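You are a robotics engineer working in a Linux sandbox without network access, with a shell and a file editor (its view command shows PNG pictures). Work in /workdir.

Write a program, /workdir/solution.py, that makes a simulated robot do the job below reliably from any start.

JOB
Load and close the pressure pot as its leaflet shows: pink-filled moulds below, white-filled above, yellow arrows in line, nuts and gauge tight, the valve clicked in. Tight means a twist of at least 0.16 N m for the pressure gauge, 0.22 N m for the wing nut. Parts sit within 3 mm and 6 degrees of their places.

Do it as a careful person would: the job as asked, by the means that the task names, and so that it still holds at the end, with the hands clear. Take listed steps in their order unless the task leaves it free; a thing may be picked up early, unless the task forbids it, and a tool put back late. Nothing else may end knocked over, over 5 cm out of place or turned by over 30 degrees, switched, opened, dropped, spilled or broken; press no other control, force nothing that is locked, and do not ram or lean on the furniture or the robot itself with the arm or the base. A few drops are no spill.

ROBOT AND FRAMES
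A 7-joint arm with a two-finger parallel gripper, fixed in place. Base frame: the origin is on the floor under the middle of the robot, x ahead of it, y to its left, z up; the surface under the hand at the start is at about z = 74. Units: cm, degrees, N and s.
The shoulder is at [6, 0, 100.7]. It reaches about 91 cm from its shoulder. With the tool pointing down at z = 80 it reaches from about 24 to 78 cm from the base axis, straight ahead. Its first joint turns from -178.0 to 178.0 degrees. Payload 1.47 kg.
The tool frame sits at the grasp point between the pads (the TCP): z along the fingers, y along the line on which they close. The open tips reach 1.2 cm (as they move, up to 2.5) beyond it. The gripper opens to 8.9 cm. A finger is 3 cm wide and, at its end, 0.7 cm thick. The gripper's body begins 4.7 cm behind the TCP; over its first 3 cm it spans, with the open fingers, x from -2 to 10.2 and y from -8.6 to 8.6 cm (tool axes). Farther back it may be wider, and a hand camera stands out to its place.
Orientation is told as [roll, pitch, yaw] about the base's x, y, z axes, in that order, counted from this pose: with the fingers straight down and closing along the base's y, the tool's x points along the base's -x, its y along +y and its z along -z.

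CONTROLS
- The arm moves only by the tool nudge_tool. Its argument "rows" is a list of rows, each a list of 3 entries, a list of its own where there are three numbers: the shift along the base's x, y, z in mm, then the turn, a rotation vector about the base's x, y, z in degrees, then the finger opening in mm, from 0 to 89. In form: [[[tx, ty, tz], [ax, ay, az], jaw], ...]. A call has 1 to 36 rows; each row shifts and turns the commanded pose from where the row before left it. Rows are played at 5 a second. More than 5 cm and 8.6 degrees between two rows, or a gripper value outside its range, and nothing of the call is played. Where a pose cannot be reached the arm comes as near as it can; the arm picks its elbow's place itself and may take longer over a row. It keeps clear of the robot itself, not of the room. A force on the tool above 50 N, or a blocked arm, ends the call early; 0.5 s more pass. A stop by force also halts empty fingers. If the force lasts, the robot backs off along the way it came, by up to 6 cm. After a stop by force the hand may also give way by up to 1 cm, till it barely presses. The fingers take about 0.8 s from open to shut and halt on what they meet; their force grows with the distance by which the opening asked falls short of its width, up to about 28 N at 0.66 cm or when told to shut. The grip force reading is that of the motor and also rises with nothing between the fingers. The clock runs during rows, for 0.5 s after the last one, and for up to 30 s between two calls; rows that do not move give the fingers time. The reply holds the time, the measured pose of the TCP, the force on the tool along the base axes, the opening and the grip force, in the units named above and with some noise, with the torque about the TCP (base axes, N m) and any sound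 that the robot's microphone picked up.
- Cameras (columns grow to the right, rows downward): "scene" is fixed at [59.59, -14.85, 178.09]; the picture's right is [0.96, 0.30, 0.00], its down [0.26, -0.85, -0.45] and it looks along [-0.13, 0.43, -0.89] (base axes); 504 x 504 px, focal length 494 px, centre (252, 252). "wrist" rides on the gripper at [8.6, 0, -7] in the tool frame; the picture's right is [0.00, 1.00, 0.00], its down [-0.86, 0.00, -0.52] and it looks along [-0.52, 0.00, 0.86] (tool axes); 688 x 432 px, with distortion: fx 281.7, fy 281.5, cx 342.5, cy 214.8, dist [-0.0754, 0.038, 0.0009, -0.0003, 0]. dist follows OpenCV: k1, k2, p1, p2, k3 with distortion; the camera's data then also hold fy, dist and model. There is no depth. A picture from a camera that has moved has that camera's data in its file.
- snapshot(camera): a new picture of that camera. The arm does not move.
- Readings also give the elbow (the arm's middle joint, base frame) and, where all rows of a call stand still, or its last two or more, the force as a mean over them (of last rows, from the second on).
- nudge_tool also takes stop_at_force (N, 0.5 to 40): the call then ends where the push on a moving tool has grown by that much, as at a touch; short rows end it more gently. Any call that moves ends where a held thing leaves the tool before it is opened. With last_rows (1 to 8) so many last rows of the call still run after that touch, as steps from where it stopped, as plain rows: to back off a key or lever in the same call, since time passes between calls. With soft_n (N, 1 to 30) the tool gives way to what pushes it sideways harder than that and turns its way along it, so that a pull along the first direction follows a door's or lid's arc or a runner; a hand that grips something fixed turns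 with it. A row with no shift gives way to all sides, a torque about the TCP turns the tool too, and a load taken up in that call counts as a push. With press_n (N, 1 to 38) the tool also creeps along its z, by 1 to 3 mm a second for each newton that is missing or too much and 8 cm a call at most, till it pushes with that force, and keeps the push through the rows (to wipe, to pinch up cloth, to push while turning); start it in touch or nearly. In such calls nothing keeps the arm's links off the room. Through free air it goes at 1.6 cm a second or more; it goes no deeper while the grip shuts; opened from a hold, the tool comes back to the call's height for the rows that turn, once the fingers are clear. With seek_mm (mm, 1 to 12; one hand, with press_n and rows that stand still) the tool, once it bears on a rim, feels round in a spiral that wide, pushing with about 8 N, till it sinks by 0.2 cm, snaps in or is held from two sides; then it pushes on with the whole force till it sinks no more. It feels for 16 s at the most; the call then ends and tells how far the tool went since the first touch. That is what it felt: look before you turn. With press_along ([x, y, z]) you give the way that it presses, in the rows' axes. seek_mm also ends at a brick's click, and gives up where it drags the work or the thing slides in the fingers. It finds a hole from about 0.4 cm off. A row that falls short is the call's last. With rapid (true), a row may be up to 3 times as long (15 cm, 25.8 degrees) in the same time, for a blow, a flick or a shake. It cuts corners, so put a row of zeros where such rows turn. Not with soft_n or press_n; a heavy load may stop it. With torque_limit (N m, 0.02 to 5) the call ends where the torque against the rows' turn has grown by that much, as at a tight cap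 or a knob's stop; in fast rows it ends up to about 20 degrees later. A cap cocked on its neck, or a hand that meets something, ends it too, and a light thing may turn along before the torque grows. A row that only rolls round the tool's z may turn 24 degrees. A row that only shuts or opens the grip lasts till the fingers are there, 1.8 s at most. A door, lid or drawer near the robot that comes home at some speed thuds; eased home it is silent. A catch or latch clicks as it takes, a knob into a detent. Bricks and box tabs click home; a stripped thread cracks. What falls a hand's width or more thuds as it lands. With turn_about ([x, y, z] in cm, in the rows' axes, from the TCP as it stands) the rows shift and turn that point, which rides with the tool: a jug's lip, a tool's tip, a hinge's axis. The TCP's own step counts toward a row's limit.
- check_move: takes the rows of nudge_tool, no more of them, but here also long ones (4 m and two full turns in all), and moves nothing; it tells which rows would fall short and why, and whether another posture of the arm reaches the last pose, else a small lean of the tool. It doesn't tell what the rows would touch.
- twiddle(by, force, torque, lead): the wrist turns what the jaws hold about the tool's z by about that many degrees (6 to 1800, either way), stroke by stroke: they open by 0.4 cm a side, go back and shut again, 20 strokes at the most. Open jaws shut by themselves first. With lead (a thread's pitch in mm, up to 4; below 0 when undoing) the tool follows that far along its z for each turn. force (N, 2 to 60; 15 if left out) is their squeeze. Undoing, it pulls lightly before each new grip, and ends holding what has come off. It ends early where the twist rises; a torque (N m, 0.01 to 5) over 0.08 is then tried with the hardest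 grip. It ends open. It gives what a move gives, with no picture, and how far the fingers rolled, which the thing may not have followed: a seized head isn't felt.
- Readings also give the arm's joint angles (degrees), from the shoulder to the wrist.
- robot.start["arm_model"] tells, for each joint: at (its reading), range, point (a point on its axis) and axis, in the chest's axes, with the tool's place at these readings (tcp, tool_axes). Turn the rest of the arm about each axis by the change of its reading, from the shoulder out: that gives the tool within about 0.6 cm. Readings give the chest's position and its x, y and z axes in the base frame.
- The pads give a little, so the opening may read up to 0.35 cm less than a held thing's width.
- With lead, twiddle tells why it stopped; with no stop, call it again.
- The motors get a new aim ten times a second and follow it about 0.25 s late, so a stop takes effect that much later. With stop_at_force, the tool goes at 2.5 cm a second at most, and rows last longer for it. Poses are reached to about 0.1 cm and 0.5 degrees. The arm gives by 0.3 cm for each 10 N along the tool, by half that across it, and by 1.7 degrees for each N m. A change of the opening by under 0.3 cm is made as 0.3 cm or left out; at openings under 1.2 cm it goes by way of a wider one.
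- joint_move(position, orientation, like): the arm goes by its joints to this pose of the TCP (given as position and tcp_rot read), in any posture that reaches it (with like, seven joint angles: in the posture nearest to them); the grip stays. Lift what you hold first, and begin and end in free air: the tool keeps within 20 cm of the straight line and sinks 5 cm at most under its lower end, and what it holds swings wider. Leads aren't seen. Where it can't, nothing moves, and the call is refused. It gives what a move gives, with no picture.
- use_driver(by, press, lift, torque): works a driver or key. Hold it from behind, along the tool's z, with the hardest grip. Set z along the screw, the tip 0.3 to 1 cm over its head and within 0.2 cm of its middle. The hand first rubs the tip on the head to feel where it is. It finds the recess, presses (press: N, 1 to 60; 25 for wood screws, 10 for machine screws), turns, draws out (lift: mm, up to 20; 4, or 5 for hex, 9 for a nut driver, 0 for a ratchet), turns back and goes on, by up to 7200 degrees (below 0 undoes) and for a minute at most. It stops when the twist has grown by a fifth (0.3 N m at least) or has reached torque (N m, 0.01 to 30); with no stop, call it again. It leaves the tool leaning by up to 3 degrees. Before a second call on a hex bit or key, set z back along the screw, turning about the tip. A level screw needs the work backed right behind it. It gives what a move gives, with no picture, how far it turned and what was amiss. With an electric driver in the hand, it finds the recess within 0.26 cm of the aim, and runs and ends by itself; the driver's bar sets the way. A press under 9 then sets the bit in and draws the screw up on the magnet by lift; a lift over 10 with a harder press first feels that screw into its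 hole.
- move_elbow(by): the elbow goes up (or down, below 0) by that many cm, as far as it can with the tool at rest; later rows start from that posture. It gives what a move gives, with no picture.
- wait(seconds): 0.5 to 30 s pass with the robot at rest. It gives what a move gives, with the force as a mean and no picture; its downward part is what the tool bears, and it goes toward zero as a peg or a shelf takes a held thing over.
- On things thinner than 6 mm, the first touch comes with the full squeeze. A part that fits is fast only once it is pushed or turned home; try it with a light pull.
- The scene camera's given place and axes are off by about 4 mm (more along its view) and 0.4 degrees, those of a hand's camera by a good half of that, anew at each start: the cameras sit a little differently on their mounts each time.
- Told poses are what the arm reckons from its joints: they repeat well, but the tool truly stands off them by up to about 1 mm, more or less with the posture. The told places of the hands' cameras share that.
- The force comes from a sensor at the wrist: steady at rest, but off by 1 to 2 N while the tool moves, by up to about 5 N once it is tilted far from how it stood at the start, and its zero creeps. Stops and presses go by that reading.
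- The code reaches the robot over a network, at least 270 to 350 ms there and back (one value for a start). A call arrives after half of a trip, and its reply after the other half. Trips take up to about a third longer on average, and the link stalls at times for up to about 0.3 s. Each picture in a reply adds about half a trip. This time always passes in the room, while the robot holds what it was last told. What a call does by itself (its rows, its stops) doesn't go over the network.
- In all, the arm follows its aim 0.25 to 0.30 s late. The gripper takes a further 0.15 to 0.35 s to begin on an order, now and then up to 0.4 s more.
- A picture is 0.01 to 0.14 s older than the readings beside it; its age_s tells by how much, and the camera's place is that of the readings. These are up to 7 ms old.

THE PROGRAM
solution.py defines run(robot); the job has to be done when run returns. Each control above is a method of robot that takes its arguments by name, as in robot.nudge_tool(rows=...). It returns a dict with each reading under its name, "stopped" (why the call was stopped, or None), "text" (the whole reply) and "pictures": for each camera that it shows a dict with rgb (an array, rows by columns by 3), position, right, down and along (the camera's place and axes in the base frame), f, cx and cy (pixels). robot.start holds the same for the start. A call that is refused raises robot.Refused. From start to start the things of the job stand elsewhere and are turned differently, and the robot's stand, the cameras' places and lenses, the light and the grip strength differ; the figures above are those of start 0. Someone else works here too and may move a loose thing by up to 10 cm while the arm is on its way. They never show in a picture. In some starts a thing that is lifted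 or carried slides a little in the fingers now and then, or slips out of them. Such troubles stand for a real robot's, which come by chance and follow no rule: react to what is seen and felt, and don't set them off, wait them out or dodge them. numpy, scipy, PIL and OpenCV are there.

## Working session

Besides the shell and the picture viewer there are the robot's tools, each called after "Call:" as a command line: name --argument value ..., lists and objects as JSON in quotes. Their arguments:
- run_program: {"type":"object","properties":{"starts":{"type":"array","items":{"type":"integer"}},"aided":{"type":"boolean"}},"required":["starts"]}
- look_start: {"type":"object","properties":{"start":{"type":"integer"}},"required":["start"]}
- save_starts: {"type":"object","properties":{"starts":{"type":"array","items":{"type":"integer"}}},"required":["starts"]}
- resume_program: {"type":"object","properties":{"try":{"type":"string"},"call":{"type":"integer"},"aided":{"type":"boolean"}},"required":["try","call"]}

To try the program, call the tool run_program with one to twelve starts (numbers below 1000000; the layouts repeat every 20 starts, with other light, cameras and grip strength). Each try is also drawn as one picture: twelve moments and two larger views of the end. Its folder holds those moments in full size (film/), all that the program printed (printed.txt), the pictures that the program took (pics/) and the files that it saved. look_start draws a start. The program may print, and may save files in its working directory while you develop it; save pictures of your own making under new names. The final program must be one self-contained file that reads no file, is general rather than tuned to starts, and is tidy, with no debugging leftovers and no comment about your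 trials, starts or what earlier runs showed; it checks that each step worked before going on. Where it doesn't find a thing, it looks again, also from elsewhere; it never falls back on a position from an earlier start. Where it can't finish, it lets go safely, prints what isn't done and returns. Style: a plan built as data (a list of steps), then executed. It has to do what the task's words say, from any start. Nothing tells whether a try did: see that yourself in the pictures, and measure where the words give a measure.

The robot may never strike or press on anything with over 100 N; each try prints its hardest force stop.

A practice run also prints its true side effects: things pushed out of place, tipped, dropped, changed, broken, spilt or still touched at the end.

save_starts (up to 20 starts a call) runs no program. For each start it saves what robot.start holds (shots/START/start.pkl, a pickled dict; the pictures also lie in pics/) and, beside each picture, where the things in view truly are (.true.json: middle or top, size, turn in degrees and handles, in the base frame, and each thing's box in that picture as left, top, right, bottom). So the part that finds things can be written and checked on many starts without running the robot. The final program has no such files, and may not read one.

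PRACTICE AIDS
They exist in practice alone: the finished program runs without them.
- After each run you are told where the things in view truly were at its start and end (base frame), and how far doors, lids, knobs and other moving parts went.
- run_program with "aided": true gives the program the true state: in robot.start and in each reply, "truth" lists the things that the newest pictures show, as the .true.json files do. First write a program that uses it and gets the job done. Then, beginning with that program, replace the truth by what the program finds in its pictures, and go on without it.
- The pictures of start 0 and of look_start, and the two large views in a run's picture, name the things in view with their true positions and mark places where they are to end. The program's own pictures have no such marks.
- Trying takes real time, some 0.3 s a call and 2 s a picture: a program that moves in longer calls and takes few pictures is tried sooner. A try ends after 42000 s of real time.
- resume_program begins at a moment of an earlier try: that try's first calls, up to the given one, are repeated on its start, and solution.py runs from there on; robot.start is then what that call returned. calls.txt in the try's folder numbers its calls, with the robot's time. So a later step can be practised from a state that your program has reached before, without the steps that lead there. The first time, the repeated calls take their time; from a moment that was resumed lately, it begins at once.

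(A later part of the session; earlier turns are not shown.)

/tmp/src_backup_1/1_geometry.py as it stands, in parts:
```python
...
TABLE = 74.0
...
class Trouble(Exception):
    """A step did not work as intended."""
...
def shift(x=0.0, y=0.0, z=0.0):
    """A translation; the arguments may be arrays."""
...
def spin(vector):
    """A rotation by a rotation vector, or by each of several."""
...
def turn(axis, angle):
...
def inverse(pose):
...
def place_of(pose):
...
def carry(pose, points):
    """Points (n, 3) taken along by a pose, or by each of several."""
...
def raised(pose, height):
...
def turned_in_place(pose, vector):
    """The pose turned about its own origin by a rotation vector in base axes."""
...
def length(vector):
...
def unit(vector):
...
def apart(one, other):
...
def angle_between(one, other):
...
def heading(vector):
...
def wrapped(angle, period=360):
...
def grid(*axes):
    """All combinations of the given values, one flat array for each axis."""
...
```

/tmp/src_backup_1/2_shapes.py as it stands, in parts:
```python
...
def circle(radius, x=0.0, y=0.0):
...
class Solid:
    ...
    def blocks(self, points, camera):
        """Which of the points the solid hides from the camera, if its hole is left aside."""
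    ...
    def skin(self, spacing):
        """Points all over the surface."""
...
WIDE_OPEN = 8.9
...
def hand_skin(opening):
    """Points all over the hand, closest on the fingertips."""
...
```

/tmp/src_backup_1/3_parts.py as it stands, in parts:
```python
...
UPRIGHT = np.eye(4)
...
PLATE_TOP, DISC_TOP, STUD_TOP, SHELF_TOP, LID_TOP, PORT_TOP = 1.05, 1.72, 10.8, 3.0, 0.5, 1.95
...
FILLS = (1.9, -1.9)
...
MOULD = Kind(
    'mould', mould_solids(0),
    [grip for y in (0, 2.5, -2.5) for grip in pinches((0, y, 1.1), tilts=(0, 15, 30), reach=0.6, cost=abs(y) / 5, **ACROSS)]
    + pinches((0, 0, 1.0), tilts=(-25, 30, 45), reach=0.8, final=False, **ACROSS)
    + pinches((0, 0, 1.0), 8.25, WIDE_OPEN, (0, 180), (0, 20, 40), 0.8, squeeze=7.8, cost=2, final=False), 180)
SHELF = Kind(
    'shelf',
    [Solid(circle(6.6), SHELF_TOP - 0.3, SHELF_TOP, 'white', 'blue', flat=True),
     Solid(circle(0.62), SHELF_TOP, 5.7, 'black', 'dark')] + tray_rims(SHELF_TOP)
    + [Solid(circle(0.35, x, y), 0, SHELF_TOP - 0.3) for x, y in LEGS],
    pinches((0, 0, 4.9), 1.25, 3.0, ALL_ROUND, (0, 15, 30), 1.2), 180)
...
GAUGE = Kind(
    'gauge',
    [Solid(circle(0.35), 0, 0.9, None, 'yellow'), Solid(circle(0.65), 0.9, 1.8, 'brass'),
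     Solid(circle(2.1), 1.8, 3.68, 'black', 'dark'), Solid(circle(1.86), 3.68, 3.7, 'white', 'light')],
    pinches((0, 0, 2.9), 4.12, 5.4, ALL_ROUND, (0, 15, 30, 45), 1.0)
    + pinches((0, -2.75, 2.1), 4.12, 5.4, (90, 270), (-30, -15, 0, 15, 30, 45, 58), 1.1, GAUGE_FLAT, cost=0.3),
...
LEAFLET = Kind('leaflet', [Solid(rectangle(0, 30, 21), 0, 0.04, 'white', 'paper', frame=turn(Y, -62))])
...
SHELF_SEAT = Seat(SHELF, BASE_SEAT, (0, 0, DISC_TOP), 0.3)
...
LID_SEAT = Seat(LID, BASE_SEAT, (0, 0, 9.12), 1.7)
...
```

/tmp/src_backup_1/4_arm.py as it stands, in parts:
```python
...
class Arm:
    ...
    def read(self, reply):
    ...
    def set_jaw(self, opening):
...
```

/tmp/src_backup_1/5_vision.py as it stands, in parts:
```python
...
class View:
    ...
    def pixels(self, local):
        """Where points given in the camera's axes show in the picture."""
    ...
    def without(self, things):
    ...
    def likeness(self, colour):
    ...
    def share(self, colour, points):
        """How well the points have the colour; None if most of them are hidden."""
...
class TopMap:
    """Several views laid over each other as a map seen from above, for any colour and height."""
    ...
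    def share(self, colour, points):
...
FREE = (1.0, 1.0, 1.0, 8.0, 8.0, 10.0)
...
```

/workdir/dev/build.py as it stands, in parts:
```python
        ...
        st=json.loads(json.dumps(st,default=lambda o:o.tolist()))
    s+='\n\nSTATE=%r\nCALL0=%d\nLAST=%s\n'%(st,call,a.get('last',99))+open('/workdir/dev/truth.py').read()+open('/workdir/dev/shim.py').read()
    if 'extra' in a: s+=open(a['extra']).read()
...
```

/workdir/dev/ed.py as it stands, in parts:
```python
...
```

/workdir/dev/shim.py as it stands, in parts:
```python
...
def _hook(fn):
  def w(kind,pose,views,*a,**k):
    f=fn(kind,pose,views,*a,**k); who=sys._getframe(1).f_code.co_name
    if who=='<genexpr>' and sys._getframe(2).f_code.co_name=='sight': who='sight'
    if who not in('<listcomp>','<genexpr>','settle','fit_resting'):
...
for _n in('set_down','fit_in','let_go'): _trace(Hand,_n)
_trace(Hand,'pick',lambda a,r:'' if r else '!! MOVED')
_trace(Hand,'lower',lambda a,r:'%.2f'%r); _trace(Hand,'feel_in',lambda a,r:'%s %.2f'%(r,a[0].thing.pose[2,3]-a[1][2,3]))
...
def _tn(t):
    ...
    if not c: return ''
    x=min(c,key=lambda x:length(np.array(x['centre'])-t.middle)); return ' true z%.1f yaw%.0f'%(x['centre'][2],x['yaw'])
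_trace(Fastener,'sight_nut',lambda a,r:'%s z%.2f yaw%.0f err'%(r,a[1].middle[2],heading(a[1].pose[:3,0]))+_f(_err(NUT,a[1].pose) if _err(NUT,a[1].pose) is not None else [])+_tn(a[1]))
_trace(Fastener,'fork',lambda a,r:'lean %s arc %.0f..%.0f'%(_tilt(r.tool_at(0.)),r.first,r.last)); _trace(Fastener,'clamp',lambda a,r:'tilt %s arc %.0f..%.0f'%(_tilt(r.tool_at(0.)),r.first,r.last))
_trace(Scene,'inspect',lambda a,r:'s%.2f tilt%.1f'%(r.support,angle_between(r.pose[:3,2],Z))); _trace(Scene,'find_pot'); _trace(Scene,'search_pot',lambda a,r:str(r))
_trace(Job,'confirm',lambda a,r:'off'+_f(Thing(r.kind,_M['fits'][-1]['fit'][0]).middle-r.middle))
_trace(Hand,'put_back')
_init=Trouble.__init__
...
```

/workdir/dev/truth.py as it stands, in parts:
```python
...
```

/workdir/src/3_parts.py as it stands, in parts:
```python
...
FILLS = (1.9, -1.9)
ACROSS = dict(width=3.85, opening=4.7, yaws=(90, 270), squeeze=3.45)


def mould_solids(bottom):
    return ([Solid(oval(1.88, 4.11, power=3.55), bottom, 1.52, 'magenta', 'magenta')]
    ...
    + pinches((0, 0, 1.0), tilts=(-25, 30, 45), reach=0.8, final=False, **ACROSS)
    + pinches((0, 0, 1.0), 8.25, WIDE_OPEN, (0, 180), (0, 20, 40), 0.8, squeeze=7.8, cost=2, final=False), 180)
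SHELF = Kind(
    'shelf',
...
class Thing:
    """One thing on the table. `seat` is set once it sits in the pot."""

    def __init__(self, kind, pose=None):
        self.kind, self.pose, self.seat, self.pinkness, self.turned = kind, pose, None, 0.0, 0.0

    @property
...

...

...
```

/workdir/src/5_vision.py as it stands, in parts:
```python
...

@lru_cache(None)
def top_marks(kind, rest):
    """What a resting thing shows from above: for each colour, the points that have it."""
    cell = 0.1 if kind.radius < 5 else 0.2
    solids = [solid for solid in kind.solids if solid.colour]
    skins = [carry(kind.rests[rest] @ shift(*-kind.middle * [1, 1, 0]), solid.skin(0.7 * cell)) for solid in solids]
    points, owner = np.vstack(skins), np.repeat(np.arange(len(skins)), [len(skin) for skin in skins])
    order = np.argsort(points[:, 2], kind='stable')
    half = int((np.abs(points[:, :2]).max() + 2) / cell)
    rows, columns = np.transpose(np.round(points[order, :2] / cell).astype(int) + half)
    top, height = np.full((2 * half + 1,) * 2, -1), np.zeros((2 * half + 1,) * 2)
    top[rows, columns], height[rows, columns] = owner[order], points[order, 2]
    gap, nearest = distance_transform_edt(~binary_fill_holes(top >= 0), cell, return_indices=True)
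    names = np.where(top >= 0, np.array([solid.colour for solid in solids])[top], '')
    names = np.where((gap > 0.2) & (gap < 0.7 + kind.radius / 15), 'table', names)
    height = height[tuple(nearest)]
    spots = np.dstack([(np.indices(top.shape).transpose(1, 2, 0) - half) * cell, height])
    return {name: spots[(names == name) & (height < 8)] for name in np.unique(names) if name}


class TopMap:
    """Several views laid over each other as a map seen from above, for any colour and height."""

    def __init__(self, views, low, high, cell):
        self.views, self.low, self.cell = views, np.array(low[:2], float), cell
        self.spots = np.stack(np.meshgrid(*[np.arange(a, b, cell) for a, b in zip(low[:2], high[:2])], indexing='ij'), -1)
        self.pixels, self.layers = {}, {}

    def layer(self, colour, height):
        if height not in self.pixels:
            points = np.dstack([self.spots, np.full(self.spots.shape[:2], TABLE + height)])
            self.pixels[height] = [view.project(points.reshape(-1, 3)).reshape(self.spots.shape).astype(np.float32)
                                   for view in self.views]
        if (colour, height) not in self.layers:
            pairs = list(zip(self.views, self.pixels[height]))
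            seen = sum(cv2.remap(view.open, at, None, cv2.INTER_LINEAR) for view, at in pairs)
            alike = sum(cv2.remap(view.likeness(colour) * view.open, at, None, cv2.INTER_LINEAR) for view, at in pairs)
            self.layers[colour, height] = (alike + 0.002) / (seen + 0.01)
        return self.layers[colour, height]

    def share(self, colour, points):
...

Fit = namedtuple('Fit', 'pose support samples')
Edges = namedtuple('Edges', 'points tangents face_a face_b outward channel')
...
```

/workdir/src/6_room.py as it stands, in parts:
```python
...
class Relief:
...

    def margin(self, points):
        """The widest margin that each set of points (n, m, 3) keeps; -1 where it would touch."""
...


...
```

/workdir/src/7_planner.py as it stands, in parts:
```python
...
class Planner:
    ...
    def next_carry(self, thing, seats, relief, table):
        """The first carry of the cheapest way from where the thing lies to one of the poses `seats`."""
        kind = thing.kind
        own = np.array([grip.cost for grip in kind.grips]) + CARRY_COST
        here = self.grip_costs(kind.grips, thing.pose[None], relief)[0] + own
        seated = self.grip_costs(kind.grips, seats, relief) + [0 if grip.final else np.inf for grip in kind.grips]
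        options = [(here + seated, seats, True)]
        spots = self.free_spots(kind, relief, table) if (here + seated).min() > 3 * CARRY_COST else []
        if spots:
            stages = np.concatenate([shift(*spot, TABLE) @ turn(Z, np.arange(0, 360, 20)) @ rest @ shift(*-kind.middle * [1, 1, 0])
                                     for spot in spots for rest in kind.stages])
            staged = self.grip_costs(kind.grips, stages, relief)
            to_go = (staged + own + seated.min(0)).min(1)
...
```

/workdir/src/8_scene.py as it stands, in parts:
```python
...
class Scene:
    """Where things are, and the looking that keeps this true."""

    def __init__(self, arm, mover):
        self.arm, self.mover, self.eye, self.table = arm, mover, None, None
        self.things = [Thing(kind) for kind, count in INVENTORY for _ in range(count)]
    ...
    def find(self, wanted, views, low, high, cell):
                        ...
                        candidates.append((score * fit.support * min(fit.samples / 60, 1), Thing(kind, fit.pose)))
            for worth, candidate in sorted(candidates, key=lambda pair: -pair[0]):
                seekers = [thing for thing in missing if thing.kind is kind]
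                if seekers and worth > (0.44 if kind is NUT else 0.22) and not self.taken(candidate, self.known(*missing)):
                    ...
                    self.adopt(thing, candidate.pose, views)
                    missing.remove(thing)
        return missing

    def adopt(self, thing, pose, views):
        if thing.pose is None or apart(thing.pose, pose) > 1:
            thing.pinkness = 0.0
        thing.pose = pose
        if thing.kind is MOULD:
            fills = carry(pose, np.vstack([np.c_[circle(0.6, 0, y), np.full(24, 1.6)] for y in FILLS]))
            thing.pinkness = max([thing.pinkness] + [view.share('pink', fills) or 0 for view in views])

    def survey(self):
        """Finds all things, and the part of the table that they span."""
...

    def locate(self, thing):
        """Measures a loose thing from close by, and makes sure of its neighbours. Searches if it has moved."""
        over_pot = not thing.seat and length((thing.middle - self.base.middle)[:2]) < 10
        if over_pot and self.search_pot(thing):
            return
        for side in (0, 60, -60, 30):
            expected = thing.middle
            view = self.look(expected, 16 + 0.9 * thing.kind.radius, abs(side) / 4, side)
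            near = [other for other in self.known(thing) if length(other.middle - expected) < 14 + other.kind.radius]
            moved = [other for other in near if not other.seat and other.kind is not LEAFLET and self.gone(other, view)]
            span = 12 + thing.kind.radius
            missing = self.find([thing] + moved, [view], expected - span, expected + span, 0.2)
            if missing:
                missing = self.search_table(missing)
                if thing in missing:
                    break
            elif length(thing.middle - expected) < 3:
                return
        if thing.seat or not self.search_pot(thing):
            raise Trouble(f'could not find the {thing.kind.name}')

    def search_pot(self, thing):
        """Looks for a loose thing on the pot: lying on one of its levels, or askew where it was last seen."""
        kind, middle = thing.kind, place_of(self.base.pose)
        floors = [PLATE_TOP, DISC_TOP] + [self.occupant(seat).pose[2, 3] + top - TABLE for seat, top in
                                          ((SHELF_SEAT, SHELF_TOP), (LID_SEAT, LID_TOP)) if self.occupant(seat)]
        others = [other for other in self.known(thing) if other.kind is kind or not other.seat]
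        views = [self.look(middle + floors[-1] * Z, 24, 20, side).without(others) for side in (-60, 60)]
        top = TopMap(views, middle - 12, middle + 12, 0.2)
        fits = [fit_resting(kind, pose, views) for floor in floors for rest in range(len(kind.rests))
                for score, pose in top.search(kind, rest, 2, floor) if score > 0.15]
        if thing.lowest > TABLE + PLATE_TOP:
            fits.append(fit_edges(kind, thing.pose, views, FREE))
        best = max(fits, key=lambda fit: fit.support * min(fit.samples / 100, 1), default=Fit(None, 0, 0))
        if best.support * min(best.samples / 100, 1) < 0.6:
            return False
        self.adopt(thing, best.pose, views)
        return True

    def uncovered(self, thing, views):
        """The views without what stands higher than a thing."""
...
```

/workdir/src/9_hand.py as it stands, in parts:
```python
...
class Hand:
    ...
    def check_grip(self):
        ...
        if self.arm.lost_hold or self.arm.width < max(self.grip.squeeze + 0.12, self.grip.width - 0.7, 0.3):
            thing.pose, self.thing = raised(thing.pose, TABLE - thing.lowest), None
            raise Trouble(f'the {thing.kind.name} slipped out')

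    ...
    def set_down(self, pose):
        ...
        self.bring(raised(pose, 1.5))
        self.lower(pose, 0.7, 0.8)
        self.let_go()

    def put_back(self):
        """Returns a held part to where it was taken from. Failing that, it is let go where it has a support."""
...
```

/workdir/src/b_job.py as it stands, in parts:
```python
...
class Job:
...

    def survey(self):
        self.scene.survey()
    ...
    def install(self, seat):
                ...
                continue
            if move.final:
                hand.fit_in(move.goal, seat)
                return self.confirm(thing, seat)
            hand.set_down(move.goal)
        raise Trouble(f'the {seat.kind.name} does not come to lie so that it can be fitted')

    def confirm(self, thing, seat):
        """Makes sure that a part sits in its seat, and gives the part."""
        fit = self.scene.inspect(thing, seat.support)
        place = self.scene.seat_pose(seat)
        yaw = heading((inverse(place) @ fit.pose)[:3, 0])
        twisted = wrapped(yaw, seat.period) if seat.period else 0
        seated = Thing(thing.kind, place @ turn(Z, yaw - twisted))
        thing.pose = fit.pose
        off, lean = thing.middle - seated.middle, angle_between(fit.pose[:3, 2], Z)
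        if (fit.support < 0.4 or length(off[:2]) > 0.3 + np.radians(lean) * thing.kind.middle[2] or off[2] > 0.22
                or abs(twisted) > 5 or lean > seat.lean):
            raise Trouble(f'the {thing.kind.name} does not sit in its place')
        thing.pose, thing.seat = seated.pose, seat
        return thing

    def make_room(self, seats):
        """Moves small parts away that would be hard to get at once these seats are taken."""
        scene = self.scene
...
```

```bash
cd /workdir && python3 - <<'EOF'
exec(open('dev/ed.py').read())
sub('b_job','''            if move.final:
                hand.fit_in(move.goal, seat)
                return self.confirm(thing, seat)
            hand.set_down(move.goal)
''','''            if hand.held_fast():
                hand.let_go()
                return self.confirm(thing, seat)
            if move.final:
                hand.fit_in(move.goal, seat)
                return self.confirm(thing, seat)
            hand.set_down(move.goal)
''')
between_('b_job','    def confirm(self, thing, seat):','    def make_room(','''    def confirm(self, thing, seat):
        """Makes sure that a part sits in its seat, and gives the part. A thread has shown that by holding it there."""
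        fit = Fit(thing.pose, 1.0, 0) if thing.kind.thread else self.scene.inspect(thing, seat.support)
        place = self.scene.seat_pose(seat)
        yaw = heading((inverse(place) @ fit.pose)[:3, 0])
        twisted = wrapped(yaw, seat.period) if seat.period else 0
        seated = Thing(thing.kind, place @ turn(Z, yaw - twisted))
        thing.pose = fit.pose
        off, lean = thing.middle - seated.middle, angle_between(fit.pose[:3, 2], Z)
        snug = (fit.support > 0.4 and length(off[:2]) < 0.3 + np.radians(lean) * thing.kind.middle[2] and off[2] < 0.22
                and abs(twisted) < 5 and lean < seat.lean)
        if not (length(off) < 1.2 if thing.kind.thread else snug):
            raise Trouble(f'the {thing.kind.name} does not sit in its place')
        thing.pose, thing.seat = seated.pose, seat
        return thing

''')
sub('5_vision','''Fit = namedtuple('Fit',''','''@lru_cache(None)
def aspects(kind):
    """What a kind shows from all round: the directions, its colours, and for each direction points and their colours."""
    chance = np.random.default_rng(0)
    directions = unit(chance.normal(size=(250, 3)))
    solids = [solid for solid in kind.solids if solid.colour]
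    colours = sorted({solid.colour for solid in solids})
    skins = [solid.skin(kind.radius / 20) for solid in solids]
    points = np.vstack(skins)
    colour = np.repeat([colours.index(solid.colour) for solid in solids], [len(skin) for skin in skins])
    picks = []
    for direction in directions:
        hidden = [solid.blocks(points, kind.middle + 28 * direction) for solid in solids if not solid.ring]
        shown = ~np.any(hidden + [colour < 0], 0)
        weights = shown / np.sqrt(np.bincount(colour, shown)[colour] + 5)
        picks.append(chance.choice(len(points), 64, False, weights / weights.sum()))
    return directions, colours, points[picks] - kind.middle, colour[picks]


def colour_match(kind, poses, view, layers):
    """How well the view has the kind's colours where each pose of its middle puts them."""
    directions, _, points, colours = aspects(kind)
    relative = inverse(view.camera) @ poses
    aspect = ((-place_of(relative)[:, None] @ relative[:, :3, :3])[:, 0] @ directions.T).argmax(1)
    columns, rows = np.moveaxis(view.pixels(carry(relative, points[aspect])) + 0.5, -1, 0).astype(int)
    return layers[colours[aspect], np.clip(rows, 0, layers.shape[1] - 1), np.clip(columns, 0, layers.shape[2] - 1)].mean(1)


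def search_askew(kind, views, middle, span):
    """The likeliest poses of a thing that may lie any way round and on top of others, as (score, pose).

    A swarm of random poses climbs toward those that put the kind's colours right in all views.
    """
    chance, count = np.random.default_rng(0), 30000
    angles = chance.uniform(0, (360, 90 if kind.radius > 5 else 180, 360), (count, 3))
    places = chance.uniform(np.r_[middle[:2] - span, TABLE], np.r_[middle[:2] + span, TABLE + 13], (count, 3))
    poses = shift(*places.T) @ turn(Z, angles[:, 0]) @ turn(X, angles[:, 1]) @ turn(Z, angles[:, 2])
    for keep, spread in ((400, 1.0), (200, 0.7), (100, 0.45), (50, 0.3), (24, 0.2), (12, 0.1)):
        blur = spread * (3 + kind.radius / 2)
        layers = [np.array([cv2.GaussianBlur(view.likeness(colour) * view.open + 0.2 * (1 - view.open), (0, 0), blur)
                            for colour in aspects(kind)[1]]) for view in views]

        def scores(poses):
            return np.prod([colour_match(kind, poses, *pair) for pair in zip(views, layers)], 0) ** (1 / len(views))

        poses = poses[np.argsort(-scores(poses))[:keep]]
        for _ in range(5):
            steps = spread * chance.normal(size=(3200 // keep, keep, 6)) * chance.random((3200 // keep, keep, 1))
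            steps[0] = 0
            tried = shift(*np.moveaxis(steps[..., :3], -1, 0) * (0.4 + kind.radius / 6)) @ poses @ spin(40 * steps[..., 3:])
            poses = tried[scores(tried.reshape(-1, 4, 4)).reshape(-1, keep).argmax(0), np.arange(keep)]
    return list(zip(scores(poses), poses @ shift(*-kind.middle)))


Fit = namedtuple('Fit',''')
EOF
cat > /tmp/t1.py <<'EOF'
exec(open('/workdir/dev/meta.py').read())
R=Run('022_start5')
ns=[n for n in sorted(R.M['pics']) if n>95]
for n in ns[:24]:
    p=R.M['pics'][n]; print(n,np.round(p['position']),np.round(p['along'],2),[(t['centre'],t['tilt']) for t in p['truth'] if t['name']=='pot shelf'])
EOF
dev/v < /tmp/t1.py
```

```text
99 [ 50.  39. 103.] [-0.26  0.05 -0.97] [([26.1, 45.6, 80.0], 40)]
101 [ 40.  48. 103.] [ 0.08 -0.25 -0.96] [([26.1, 45.6, 80.0], 40)]
103 [23. 44. 99.] [-0.   -0.01 -1.  ] [([26.1, 45.6, 80.0], 40)]
105 [ 53. -27. 116.] [-0. -0. -1.] [([26.1, 45.6, 80.0], 40)]
107 [ 61.  -5. 116.] [-0. -0. -1.] [([26.1, 45.6, 80.0], 40)]
109 [ 57.  19. 116.] [-0. -0. -1.] [([26.1, 45.6, 80.0], 40)]
111 [ 45.  39. 116.] [-0. -0. -1.] [([26.1, 45.6, 80.0], 40)]
113 [ 25.  51. 116.] [-0. -0. -1.] [([26.1, 45.6, 80.0], 40)]
115 [  1.  54. 116.] [-0. -0. -1.] [([26.1, 45.6, 80.0], 40)]
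117 [ 67. -20. 116.] [ 0.  0. -1.] [([26.1, 45.6, 80.0], 40)]
119 [ 69.   8. 116.] [-0.   -0.01 -1.  ] [([26.1, 45.6, 80.0], 40)]
121 [ 60.  34. 116.] [-0. -0. -1.] [([26.1, 45.6, 80.0], 40)]
123 [ 41.  53. 116.] [-0. -0. -1.] [([26.1, 45.6, 80.0], 40)]
125 [ 15.  63. 116.] [-0.   -0.01 -1.  ] [([26.1, 45.6, 80.0], 40)]
127 [-12.  61. 116.] [ 0.   -0.01 -1.  ] [([26.1, 45.6, 80.0], 40)]
129 [ 40. -31. 116.] [-0. -0. -1.] [([26.1, 45.6, 80.0], 40)]
131 [ 50. -14. 116.] [-0. -0. -1.] [([26.1, 45.6, 80.0], 40)]
133 [ 51.   6. 116.] [-0.01 -0.   -1.  ] [([26.1, 45.6, 80.0], 40)]
135 [ 44.  25. 116.] [-0. -0. -1.] [([26.1, 45.6, 80.0], 40)]
137 [ 30.  39. 116.] [-0.   -0.01 -1.  ] [([26.1, 45.6, 80.0], 40)]
139 [ 12.  45. 116.] [-0.   -0.01 -1.  ] [([26.1, 45.6, 80.0], 40)]
141 [48. 40. 99.] [-0.26  0.05 -0.96] [([26.1, 45.6, 80.0], 40)]
143 [40. 47. 99.] [ 0.08 -0.25 -0.97] [([26.1, 45.6, 80.0], 40)]
146 [ 50.  40. 103.] [-0.26  0.05 -0.97] [([26.1, 45.6, 80.0], 40)]
```

```bash
cd /workdir && cat > /tmp/t1.py <<'EOF'
exec(open('/workdir/dev/meta.py').read())
R=Run('022_start5')
V=[R.view(n) for n in (99,101,103)]
t=time.time(); c=search_askew(SHELF,V,np.array([23,44,77.]),14); print(time.time()-t)
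out=[]
for s,p in c:
    f=fit_edges(SHELF,p,V,FREE,None,(10,7,4,2.5,2)); out.append(f)
    print('%.2f'%s,Thing(SHELF,p).middle.round(1),angle_between(p[:3,2],Z).round(),'->',round(f.support,2),f.samples,Thing(SHELF,f.pose).middle.round(2),angle_between(f.pose[:3,2],Z).round(1))
print(time.time()-t)
b=max(out,key=lambda f:f.support)
T.save('a.png',T.grid([crop(overlay(v,[(SHELF,b.pose)]),v,Thing(SHELF,b.pose).middle,220) for v in V],3))
EOF
dev/v < /tmp/t1.py
```

```text
2.325889825820923
0.90 [23.2 46.7 72.2] 135.0 -> 0.27 23 [24.26 46.02 71.91] 134.8
0.90 [24.2 46.7 73.6] 130.0 -> 0.47 55 [24.19 46.76 73.8 ] 136.7
0.89 [23.9 46.5 73.2] 132.0 -> 0.45 57 [23.86 46.85 73.34] 136.5
0.88 [24.7 46.2 73.7] 140.0 -> 0.47 34 [25.07 45.91 74.46] 138.8
0.87 [26.5 46.9 77.3] 124.0 -> 0.24 100 [26.43 46.48 78.09] 130.8
0.87 [25.3 46.8 75.5] 127.0 -> 0.42 64 [25.36 46.58 75.48] 137.4
0.86 [24.1 46.7 74.4] 139.0 -> 0.28 54 [25.02 46.25 74.66] 132.0
0.87 [25.8 46.8 75.9] 126.0 -> 0.55 42 [26.18 46.12 76.7 ] 131.4
0.86 [23.5 46.1 72.3] 119.0 -> 0.22 127 [23.69 45.66 72.42] 128.8
0.87 [24.5 46.7 74.6] 128.0 -> 0.42 69 [25.24 46.37 75.15] 138.1
0.87 [24.9 46.5 75.3] 127.0 -> 0.33 94 [25.38 46.45 75.44] 136.4
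0.86 [25.6 46.5 77.3] 133.0 -> 0.36 127 [27.   45.6  77.65] 117.7
2.6251347064971924
```

```bash
cd /workdir && python3 - <<'EOF'
exec(open('dev/ed.py').read())
between_('5_vision','''@lru_cache(None)
def aspects(kind):''',"Fit = namedtuple('Fit',",'''@lru_cache(None)
def aspects(kind):
    """What a kind shows from all round: the directions, its colours, and for each direction
    points (from its middle), their colours and the area in view."""
    chance = np.random.default_rng(0)
    turns = Rotation.random(400, random_state=0).as_matrix()
    solids = [solid for solid in kind.solids if solid.colour]
    colours, cell = sorted({solid.colour for solid in solids}), kind.radius / 20
    skins = [solid.skin(0.7 * cell) - kind.middle for solid in solids]
    points = np.vstack(skins)
    colour = np.repeat([colours.index(solid.colour) for solid in solids], [len(skin) for skin in skins])
    picks, areas = [], []
    for axes in turns:
        across, up, depth = (points @ axes).T
        order = np.argsort(-depth - 1.5 * cell * (np.bincount(colour)[colour] < len(points) / 4))
        shown = order[np.unique(np.round(across / cell)[order] + 100 * np.round(up / cell)[order], return_index=True)[1]]
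        weights = 1 / np.sqrt(np.bincount(colour[shown])[colour[shown]] + 10)
        picks.append(chance.choice(shown, 64, len(shown) < 64, weights / weights.sum()))
        areas.append(len(shown))
    return turns[:, :, 2], colours, points[np.array(picks)], colour[np.array(picks)], areas / np.mean(areas)


def colour_match(kind, poses, view, layers):
    """How much of the view each pose of the kind's middle explains by its colours, less what speaks against it."""
    directions, _, points, colours, areas = aspects(kind)
    relative = inverse(view.camera) @ poses
    aspect = ((-place_of(relative)[:, None] @ relative[:, :3, :3])[:, 0] @ directions.T).argmax(1)
    columns, rows = np.moveaxis(view.pixels(carry(relative, points[aspect])) + 0.5, -1, 0).astype(int)
    alike = layers[colours[aspect], np.clip(rows, 0, layers.shape[1] - 1), np.clip(columns, 0, layers.shape[2] - 1)]
    return alike.mean(1) * np.sqrt(areas[aspect] * 25 / length(place_of(relative)))


def search_askew(kind, views, middle, span):
    """The likeliest poses of a thing that may lie any way round and on top of others, as (score, pose).

    A swarm of random poses climbs toward those that put the kind's colours right in all views.
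    """
    chance, count, steepest = np.random.default_rng(0), 30000, 95 if kind.radius > 5 else 180
    angles = chance.uniform(0, (360, steepest, 360), (count, 3))
    places = chance.uniform(np.r_[middle[:2] - span, TABLE], np.r_[middle[:2] + span, TABLE + 13], (count, 3))
    poses = shift(*places.T) @ turn(Z, angles[:, 0]) @ turn(X, angles[:, 1]) @ turn(Z, angles[:, 2])
    for keep, spread in ((400, 1.0), (200, 0.7), (100, 0.45), (50, 0.3), (24, 0.2), (12, 0.1)):
        blur = spread * (3 + kind.radius / 2)
        layers = [np.array([cv2.GaussianBlur((view.likeness(colour) - 0.3) * view.open, (0, 0), blur)
                            for colour in aspects(kind)[1]]) for view in views]

        def scores(poses):
            matches = np.array([colour_match(kind, poses, *pair) for pair in zip(views, layers)])
            possible = (angle_between(poses[:, :3, 2], Z) <= steepest) & (poses[:, 2, 3] > TABLE)
            return np.where(possible, matches.mean(0) + matches.min(0), -9)

        poses = poses[np.argsort(-scores(poses))[:keep]]
        for _ in range(5):
            steps = spread * chance.normal(size=(3200 // keep, keep, 6)) * chance.random((3200 // keep, keep, 1))
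            steps[0] = 0
            tried = shift(*np.moveaxis(steps[..., :3], -1, 0) * (0.4 + kind.radius / 6)) @ poses @ spin(40 * steps[..., 3:])
            poses = tried[scores(tried.reshape(-1, 4, 4)).reshape(-1, keep).argmax(0), np.arange(keep)]
    return list(zip(scores(poses), poses @ shift(*-kind.middle)))


''')
EOF
dev/v < /tmp/t1.py
```

```text
1.8905439376831055
1.11 [26.2 45.6 80. ] 40.0 -> 0.89 1259 [26.21 45.56 80.01] 39.7
1.10 [26.2 45.6 79.9] 39.0 -> 0.89 1259 [26.21 45.56 80.01] 39.7
1.11 [26.2 45.6 80. ] 41.0 -> 0.89 1259 [26.21 45.56 80.01] 39.7
1.11 [26.2 45.6 79.8] 39.0 -> 0.89 1259 [26.21 45.56 80.01] 39.7
1.02 [26.4 45.6 80.4] 43.0 -> 0.89 1259 [26.21 45.56 80.01] 39.7
1.09 [26.3 45.6 80.1] 41.0 -> 0.89 1259 [26.21 45.56 80.01] 39.7
0.94 [25.3 45.7 79. ] 37.0 -> 0.89 1259 [26.2  45.56 80.01] 39.6
0.96 [25.8 45.5 79.4] 41.0 -> 0.89 1259 [26.21 45.56 80.01] 39.7
0.87 [25.7 45.4 78.7] 44.0 -> 0.89 1259 [26.21 45.56 80.01] 39.7
0.89 [25.5 45.5 78.9] 42.0 -> 0.89 1259 [26.21 45.56 80.01] 39.7
0.83 [25.5 45.6 78.4] 45.0 -> 0.89 1259 [26.2  45.56 80.01] 39.7
0.85 [24.9 45.6 78.5] 41.0 -> 0.89 1259 [26.2  45.56 80.01] 39.7
2.885867118835449
```

View /workdir/view/a.png

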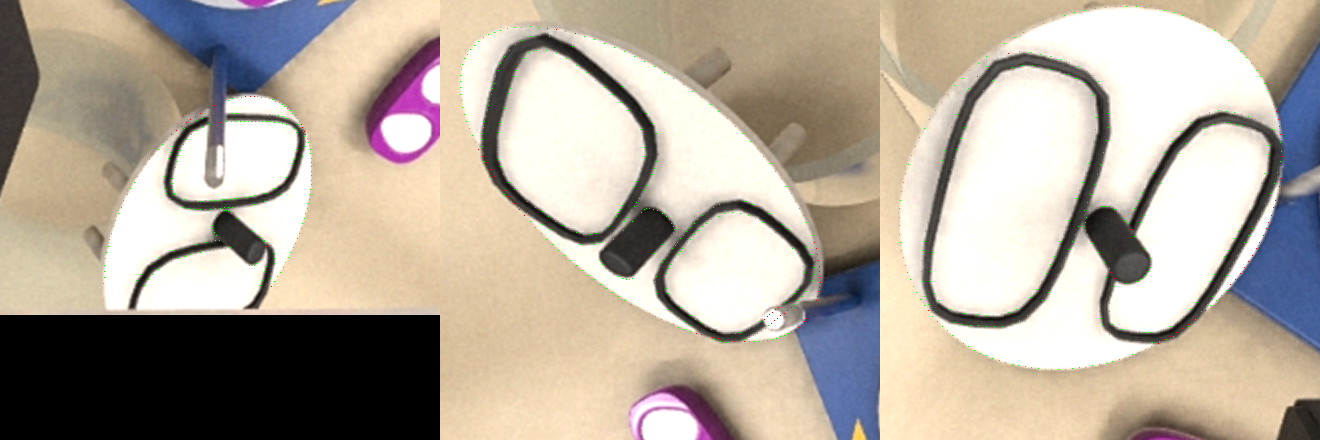

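```bash
cd /workdir && python3 - <<'EOF'
exec(open('dev/ed.py').read())
between_('8_scene','    def locate(self, thing):','    def uncovered(','''    def locate(self, thing):
        """Measures a loose thing from close by, and makes sure of its neighbours. Searches if it has moved."""
        over_pot = not thing.seat and length((thing.middle - self.base.middle)[:2]) < 10
        if (over_pot or thing.fallen) and self.search_round(thing, thing.middle) and thing.fallen:
            return
        for side in (0, 60, -60, 30):
            expected = thing.middle
            view = self.look(expected, 16 + 0.9 * thing.kind.radius, abs(side) / 4, side)
            near = [other for other in self.known(thing) if length(other.middle - expected) < 14 + other.kind.radius]
            moved = [other for other in near if not other.seat and other.kind is not LEAFLET and self.gone(other, view)]
            span = 12 + thing.kind.radius
            missing = self.find([thing] + moved, [view], expected - span, expected + span, 0.2)
            if missing:
                missing = self.search_table(missing)
                if thing in missing:
                    break
            elif length(thing.middle - expected) < 3:
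                return
        places = [] if thing.seat else [thing.middle, self.pot()[-1].middle] + self.hints.get(thing.kind, [])
        if not any(self.search_round(thing, place) for place in places):
            raise Trouble(f'could not find the {thing.kind.name}')

    def search_round(self, thing, middle):
        """Looks for a loose thing near a place, however it lies: on the table, on the pot or askew on other things."""
        kind, floors = thing.kind, [0]
        if length((middle - self.base.middle)[:2]) < 22:
            floors += [PLATE_TOP, DISC_TOP] + [self.occupant(seat).pose[2, 3] + top - TABLE for seat, top in
                                               ((SHELF_SEAT, SHELF_TOP), (LID_SEAT, LID_TOP)) if self.occupant(seat)]
        alike = [other for other in self.known(thing) if other.kind in (kind, LEAFLET)]
        views = [self.look(middle, 22 + kind.radius, slant, side).without(alike) for slant, side in ((0, 0), (28, -70), (28, 70))]
        top = TopMap(views, middle - 14, middle + 14, 0.2)
        level = [(floor, fit_resting(kind, pose, views)) for floor in floors for rest in range(len(kind.rests))
                 for score, pose in top.search(kind, rest, 2, floor) if score > 0.15]
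        askew = [(None, fit_edges(kind, pose, views, FREE, None, (10, 7, 4, 2.5, 2)))
                 for pose in [thing.pose, *search_askew(kind, views, middle, 14)]]
        worths = [fit.support * min(fit.samples / 100, 1) - 0.06 * (floor is None) for floor, fit in level + askew]
        if max(worths) < 0.5:
            return False
        floor, fit = (level + askew)[np.argmax(worths)]
        self.adopt(thing, fit.pose, views)
        thing.fallen = floor != 0
        return True

''')
sub('8_scene','self.arm, self.mover, self.eye, self.table = arm, mover, None, None','self.arm, self.mover, self.eye, self.table, self.hints = arm, mover, None, None, {}')
sub('8_scene','''"""Where things are, and the looking that keeps this true."""''','''"""Where things are, and the looking that keeps this true. `hints` are places where a missing kind of thing may be."""''')
sub('8_scene','''            for worth, candidate in sorted(candidates, key=lambda pair: -pair[0]):
''','''            candidates.sort(key=lambda pair: -pair[0])
            for worth, candidate in candidates:
''')
sub('8_scene','''                    missing.remove(thing)
''','''                    missing.remove(thing)
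            same = [thing for thing in self.known(*missing) if thing.kind is kind]
            self.hints[kind] = [candidate.middle for _, candidate in candidates if not self.taken(candidate, same)][:3]
''')
between_('8_scene','    def adopt(','    def survey(','''    def adopt(self, thing, pose, views):
        """Notes where a thing was found, and for a mould that shows its filling, the colour of that."""
        if thing.kind is MOULD and pose[2, 2] > 0.9:
            fills = carry(pose, np.vstack([np.c_[circle(0.6, 0, y), np.full(24, 1.6)] for y in FILLS]))
            before = thing.pinkness if thing.pose is not None and apart(thing.pose, pose) < 1 else 0.0
            thing.pinkness = max([before] + [view.share('pink', fills) or 0 for view in views])
        thing.pose, thing.fallen = pose, False

''')
sub('5_vision','return list(zip(scores(poses), poses @ shift(*-kind.middle)))','return poses @ shift(*-kind.middle)')
sub('5_vision','on top of others, as (score, pose).','on top of others.')
sub('3_parts','''    """One thing on the table. `seat` is set once it sits in the pot."""

    def __init__(self, kind, pose=None):
        self.kind, self.pose, self.seat, self.pinkness, self.turned = kind, pose, None, 0.0, 0.0
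''','''    """One thing on the table. `seat` is set once it sits in the pot, `fallen` while it may not lie flat on the table."""

    def __init__(self, kind, pose=None):
        self.kind, self.pose, self.seat, self.fallen = kind, pose, None, False
        self.pinkness = self.turned = 0.0
''')
sub('3_parts','''    + pinches((0, 0, 1.0), 8.25, WIDE_OPEN, (0, 180), (0, 20, 40), 0.8, squeeze=7.8, cost=2, final=False), 180)
''','''    + pinches((0, 0, 1.0), tilts=(0, 20, 35, 50), reach=0.8, cost=2, **LENGTHWISE)
    + pinches((0, 0, 1.0), tilts=(35, 50), reach=0.8, rest=MOULD_OVERTURNED, cost=2, **LENGTHWISE),
    180, (UPRIGHT, MOULD_ON_SIDE, MOULD_OVERTURNED), (UPRIGHT, MOULD_ON_SIDE))
''')
sub('3_parts','''ACROSS = dict(width=3.85, opening=4.7, yaws=(90, 270), squeeze=3.45)
''','''ACROSS = dict(width=3.85, opening=4.7, yaws=(90, 270), squeeze=3.45)
LENGTHWISE = dict(width=8.25, opening=WIDE_OPEN, yaws=(0, 180), squeeze=7.8, final=False)
MOULD_ON_SIDE, MOULD_OVERTURNED = shift(z=1.88) @ turn(Y, 90), shift(z=1.52) @ turn(Y, 180)
''')
sub('9_hand','''            thing.pose, self.thing = raised(thing.pose, TABLE - thing.lowest), None
''','''            under = self.scene.relief(thing).height(carry(thing.pose, thing.kind.rough_skin))
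            thing.pose, thing.fallen, self.thing = raised(thing.pose, min(under - thing.lowest, 0)), True, None
''')
sub('9_hand','''        self.lower(pose, 0.7, 0.8)
        self.let_go()
''','''        self.lower(pose, 0.7, 0.8)
        self.thing.fallen = False
        self.let_go()
''')
sub('6_room','''    def margin(self, points):''','''    def height(self, points):
        """The height of the highest thing under the points."""
        return TABLE + self.STEP * self.layers[0][self.cells(points)].max()

    def margin(self, points):''')
sub('7_planner','''        options = [(here + seated, seats, True)]
        spots = self.free_spots(kind, relief, table) if (here + seated).min() > 3 * CARRY_COST else []
''','''        direct = here + seated + 4 * CARRY_COST * (thing.fallen and thing.pose[2, 2] < 0.97)
        options = [(direct, seats, True)]
        spots = self.free_spots(kind, relief, table) if direct.min() > 3 * CARRY_COST else []
''')
s=open('dev/shim.py').read()
s=s.replace("_trace(Scene,'search_pot',lambda a,r:str(r))","_trace(Scene,'search_round',lambda a,r:'%s %s tilt%.0f fallen%d'%(r,_f(a[1].middle),angle_between(a[1].pose[:3,2],Z),a[1].fallen)+_tn(a[1]))")
s=s.replace("true z%.1f yaw%.0f'%(x['centre'][2],x['yaw'])","true %s yaw%.0f tilt%.0f'%(_f(x['centre'],1),x['yaw'],x['tilt'])")
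s=s.replace("_trace(Hand,'put_back')","_trace(Hand,'put_back'); _trace(Hand,'held_fast',lambda a,r:'FAST' if r else '')\n_sr=Scene.search_round\ndef _sr2(s,thing,middle):\n    n=_S['n']; pre=_things(_S['job']); r=_sr(s,thing,middle); _M.setdefault('rounds',[]).append(dict(i=s.things.index(thing),middle=middle,things=pre,pics=[k for k in _M['pics'] if k>n],found=r,pose=thing.pose)); return r\nScene.search_round=_sr2")
s=s.replace("if who=='<genexpr>' and sys._getframe(2).f_code.co_name=='sight': who='sight'","")
s=s.replace("_trace(Hand,'pick',","_sg=Hand.sight\ndef _sg2(s):\n    b=s.first_hold; v=_sg(s)\n    if s.first_hold is not b: _log('  SLID',_f(place_of(s.first_hold-b)),'err',_f(_err(s.thing.kind,s.thing.pose) if _err(s.thing.kind,s.thing.pose) is not None else []))\n    return v\nHand.sight=_sg2\n_trace(Hand,'pick',")
open('dev/shim.py','w').write(s)
EOF
sed -i 's/\\|relocation\\)/\\|relocation\\|held_fast\\|search_round\\)/' dev/lg; cat dev/lg | tail -1 | cut -c1-330; grep -n "pot()\[-1\]" src/*.py; cat dev/plan.py
```

```text
awk -v a=$2 -v b=$3 '/^STEP/{s=$2} s>=a&&s<=b' $f | ( [ -n "$4" ] && cat || grep -v "^   c" ) | grep -v "^ > \(locate\|next_carry\|stroke\|fork\|clamp\|sight_nut\|inspect\|confirm\|lower\|let_go\|pick\|search_table\|relocation\|held_fast\|search_round\)" | sed -E "s/'stop_at_force': /sf/; s/'torque_limit': /tl/; s/stopped in row
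src/8_scene.py:156:        places = [] if thing.seat else [thing.middle, self.pot()[-1].middle] + self.hints.get(thing.kind, [])
exec(open('dev/truth.py').read())
import os
class FA: pass
def layout(s):
    TH=[true_thing(t) for t in T.truth(s)]
    base=[t for t in TH if t.kind is BASE][0]
    if os.path.exists(f'dev/leaf{s}.pkl'): lp=pickle.load(open(f'dev/leaf{s}.pkl','rb'))
    else:
        az=45 if heading(base.middle-[6,0,0])>30 else 0; lp=shift(*place_of(base.pose))@turn(Z,az)@shift(15,0,0)
    return TH+[Thing(LEAFLET,lp)],base
SE=[(MOULD,(3.3,0,1.72)),(MOULD,(-3.3,0,1.72)),(SHELF,(0,0,1.72)),(MOULD,(3.3,0,4.72)),(MOULD,(-3.3,0,4.72)),(BARREL,(0,0,1.15)),(SEAL,(0,0,7.95)),(LID,(0,0,9.05))]+[(NUT,(x,y,10.4)) for x,y in STUDS]+[(VALVE,(0,4.6,10.4)),(GAUGE,(0,-4.6,10.4))]
for s in STARTS:
    t0=time.time(); a=FA(); a.chain=Chain(T.load(s)); pl=Planner(Mover(a)); TH,base=layout(s)
    P=np.vstack([carry(t.pose,t.kind.rough_skin) for t in TH]); table=cv2.convexHull(P[P[:,2]<76,:2].astype(np.float32)); out=[]
    for k,p in SE:
        t=[t for t in TH if t.kind is k and not t.seat][0]; rel=Relief([o for o in TH if o is not t]); o=k.name[0]
        for i in range(5):
            c=pl.next_carry(t,base.pose@shift(*p)@turn(Z,np.arange(0,360,15 if k is NUT else k.period or 15)),rel,table)
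            if i==0: o+='%.0f'%c.cost if np.isfinite(c.cost) else '!!!'
            if not np.isfinite(c.cost): break
            tl=[angle_between((q@c.grip.pose)[:3,2],-Z) for q in (t.pose,c.goal)]
            if max(tl)>1 or i or not c.final: o+=':%.0f'%tl[0]+('>%.0f'%tl[1] if abs(tl[0]-tl[1])>3 else '')
            t.pose=c.goal
            if c.final: break
        t.pose=base.pose@shift(p[0],p[1],p[2]-(.8 if k is NUT else 0)); t.seat=1; out.append(o)
    print(s,'%.0fs'%(time.time()-t0),' '.join(out))
```

```bash
cd /workdir && python3 - <<'EOF'
exec(open('dev/ed.py').read())
sub('8_scene','self.pot()[-1].middle]','self.base.middle]')
sub('7_planner','''            stages = np.concatenate([shift(*spot, TABLE) @ turn(Z, np.arange(0, 360, 20)) @ rest @ shift(*-kind.middle * [1, 1, 0])
                                     for spot in spots for rest in kind.stages])
''','''            rests = [rest for rest in kind.stages if kind.small or rest[2, 2] > thing.pose[2, 2] - 0.5]
            stages = np.concatenate([shift(*spot, TABLE) @ turn(Z, np.arange(0, 360, 20)) @ rest @ shift(*-kind.middle * [1, 1, 0])
                                     for spot in spots for rest in rests])
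''')
sub('7_planner','''to one of the poses `seats`."""''','''to one of the poses `seats`.

        What lies askew is first laid flat, and a larger part is never tipped farther than it lies.
        """''')
EOF
cat > dev/x_drop.py <<'EOF'

_done=set(); _held=Hand.held_fast
def _held2(s,*a):
    r=_held(s,*a)
    if r or a or _S['step'] in _done or _S['step'] in (3,6): return r
    _done.add(_S['step']); th=s.thing; sc=s.scene
    ch=np.random.default_rng(int(abs(th.origin0[0,3])*1000) if hasattr(th,'origin0') else int(abs(s.origin[0,3])*1000))
    others=sorted([o for o in sc.known(th) if o.kind is not LEAFLET and (not o.seat or o is sc.base) and (not o.kind.small or o.kind is GAUGE)],key=lambda o:length(o.middle-th.middle))[:3]
    for _ in range(30):
        o=others[ch.integers(len(others))]; ang=ch.uniform(0,6.28); rad=ch.uniform(.5,1)*o.kind.radius*.8+ch.uniform(0,.6)*th.kind.radius
        p=turned_in_place(th.pose,np.r_[ch.normal(0,8,2),0]); t=Thing(th.kind,p); p=shift(*(o.middle-t.middle+rad*np.array([np.cos(ang),np.sin(ang),0]))*[1,1,0])@p; t.pose=p
        under=sc.relief(th).height(carry(p,th.kind.rough_skin)); p=raised(p,max(under+2.5,TABLE+12)-t.lowest)
        if s.mover.rate((p@inverse(s.hold))[None],hand_skin(8.9),sc.relief(th))[0][0]>=.7 and length(t.middle[:2]-[6,0])<66: break
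    _log('X drop',th.kind.name,'on',o.kind.name,_f(Thing(th.kind,p).middle))
    s.bring(p); s.arm.set_jaw(min(s.grip.opening+1.5,8.9)); s.arm.lost_hold=True; s.check_grip()
Hand.held_fast=_held2
for _i in (12,14,16,18,19,20,21,23,25): PLAN[_i]=Step('skip',lambda job:None)
EOF
python3 dev/build.py extra=dev/x_drop.py; (echo "STARTS=[0,8]"; cat dev/plan.py) | dev/v
```

```text
0 7s m7 m7 s3 m7 m7 b4 s5 l3 w14:0:60>30:15 w14:20:60>30:0 w14:0:60>30:0 w4:20:60>30:0 v7:53>38 g4
8 5s m7 m6 s3 m7 m7 b4 s4 l3 w11:60>30:0 w14:0:60>30:15 w11:60>30:0 w14:0:60>30:15 v12:20:52>38 g4
```

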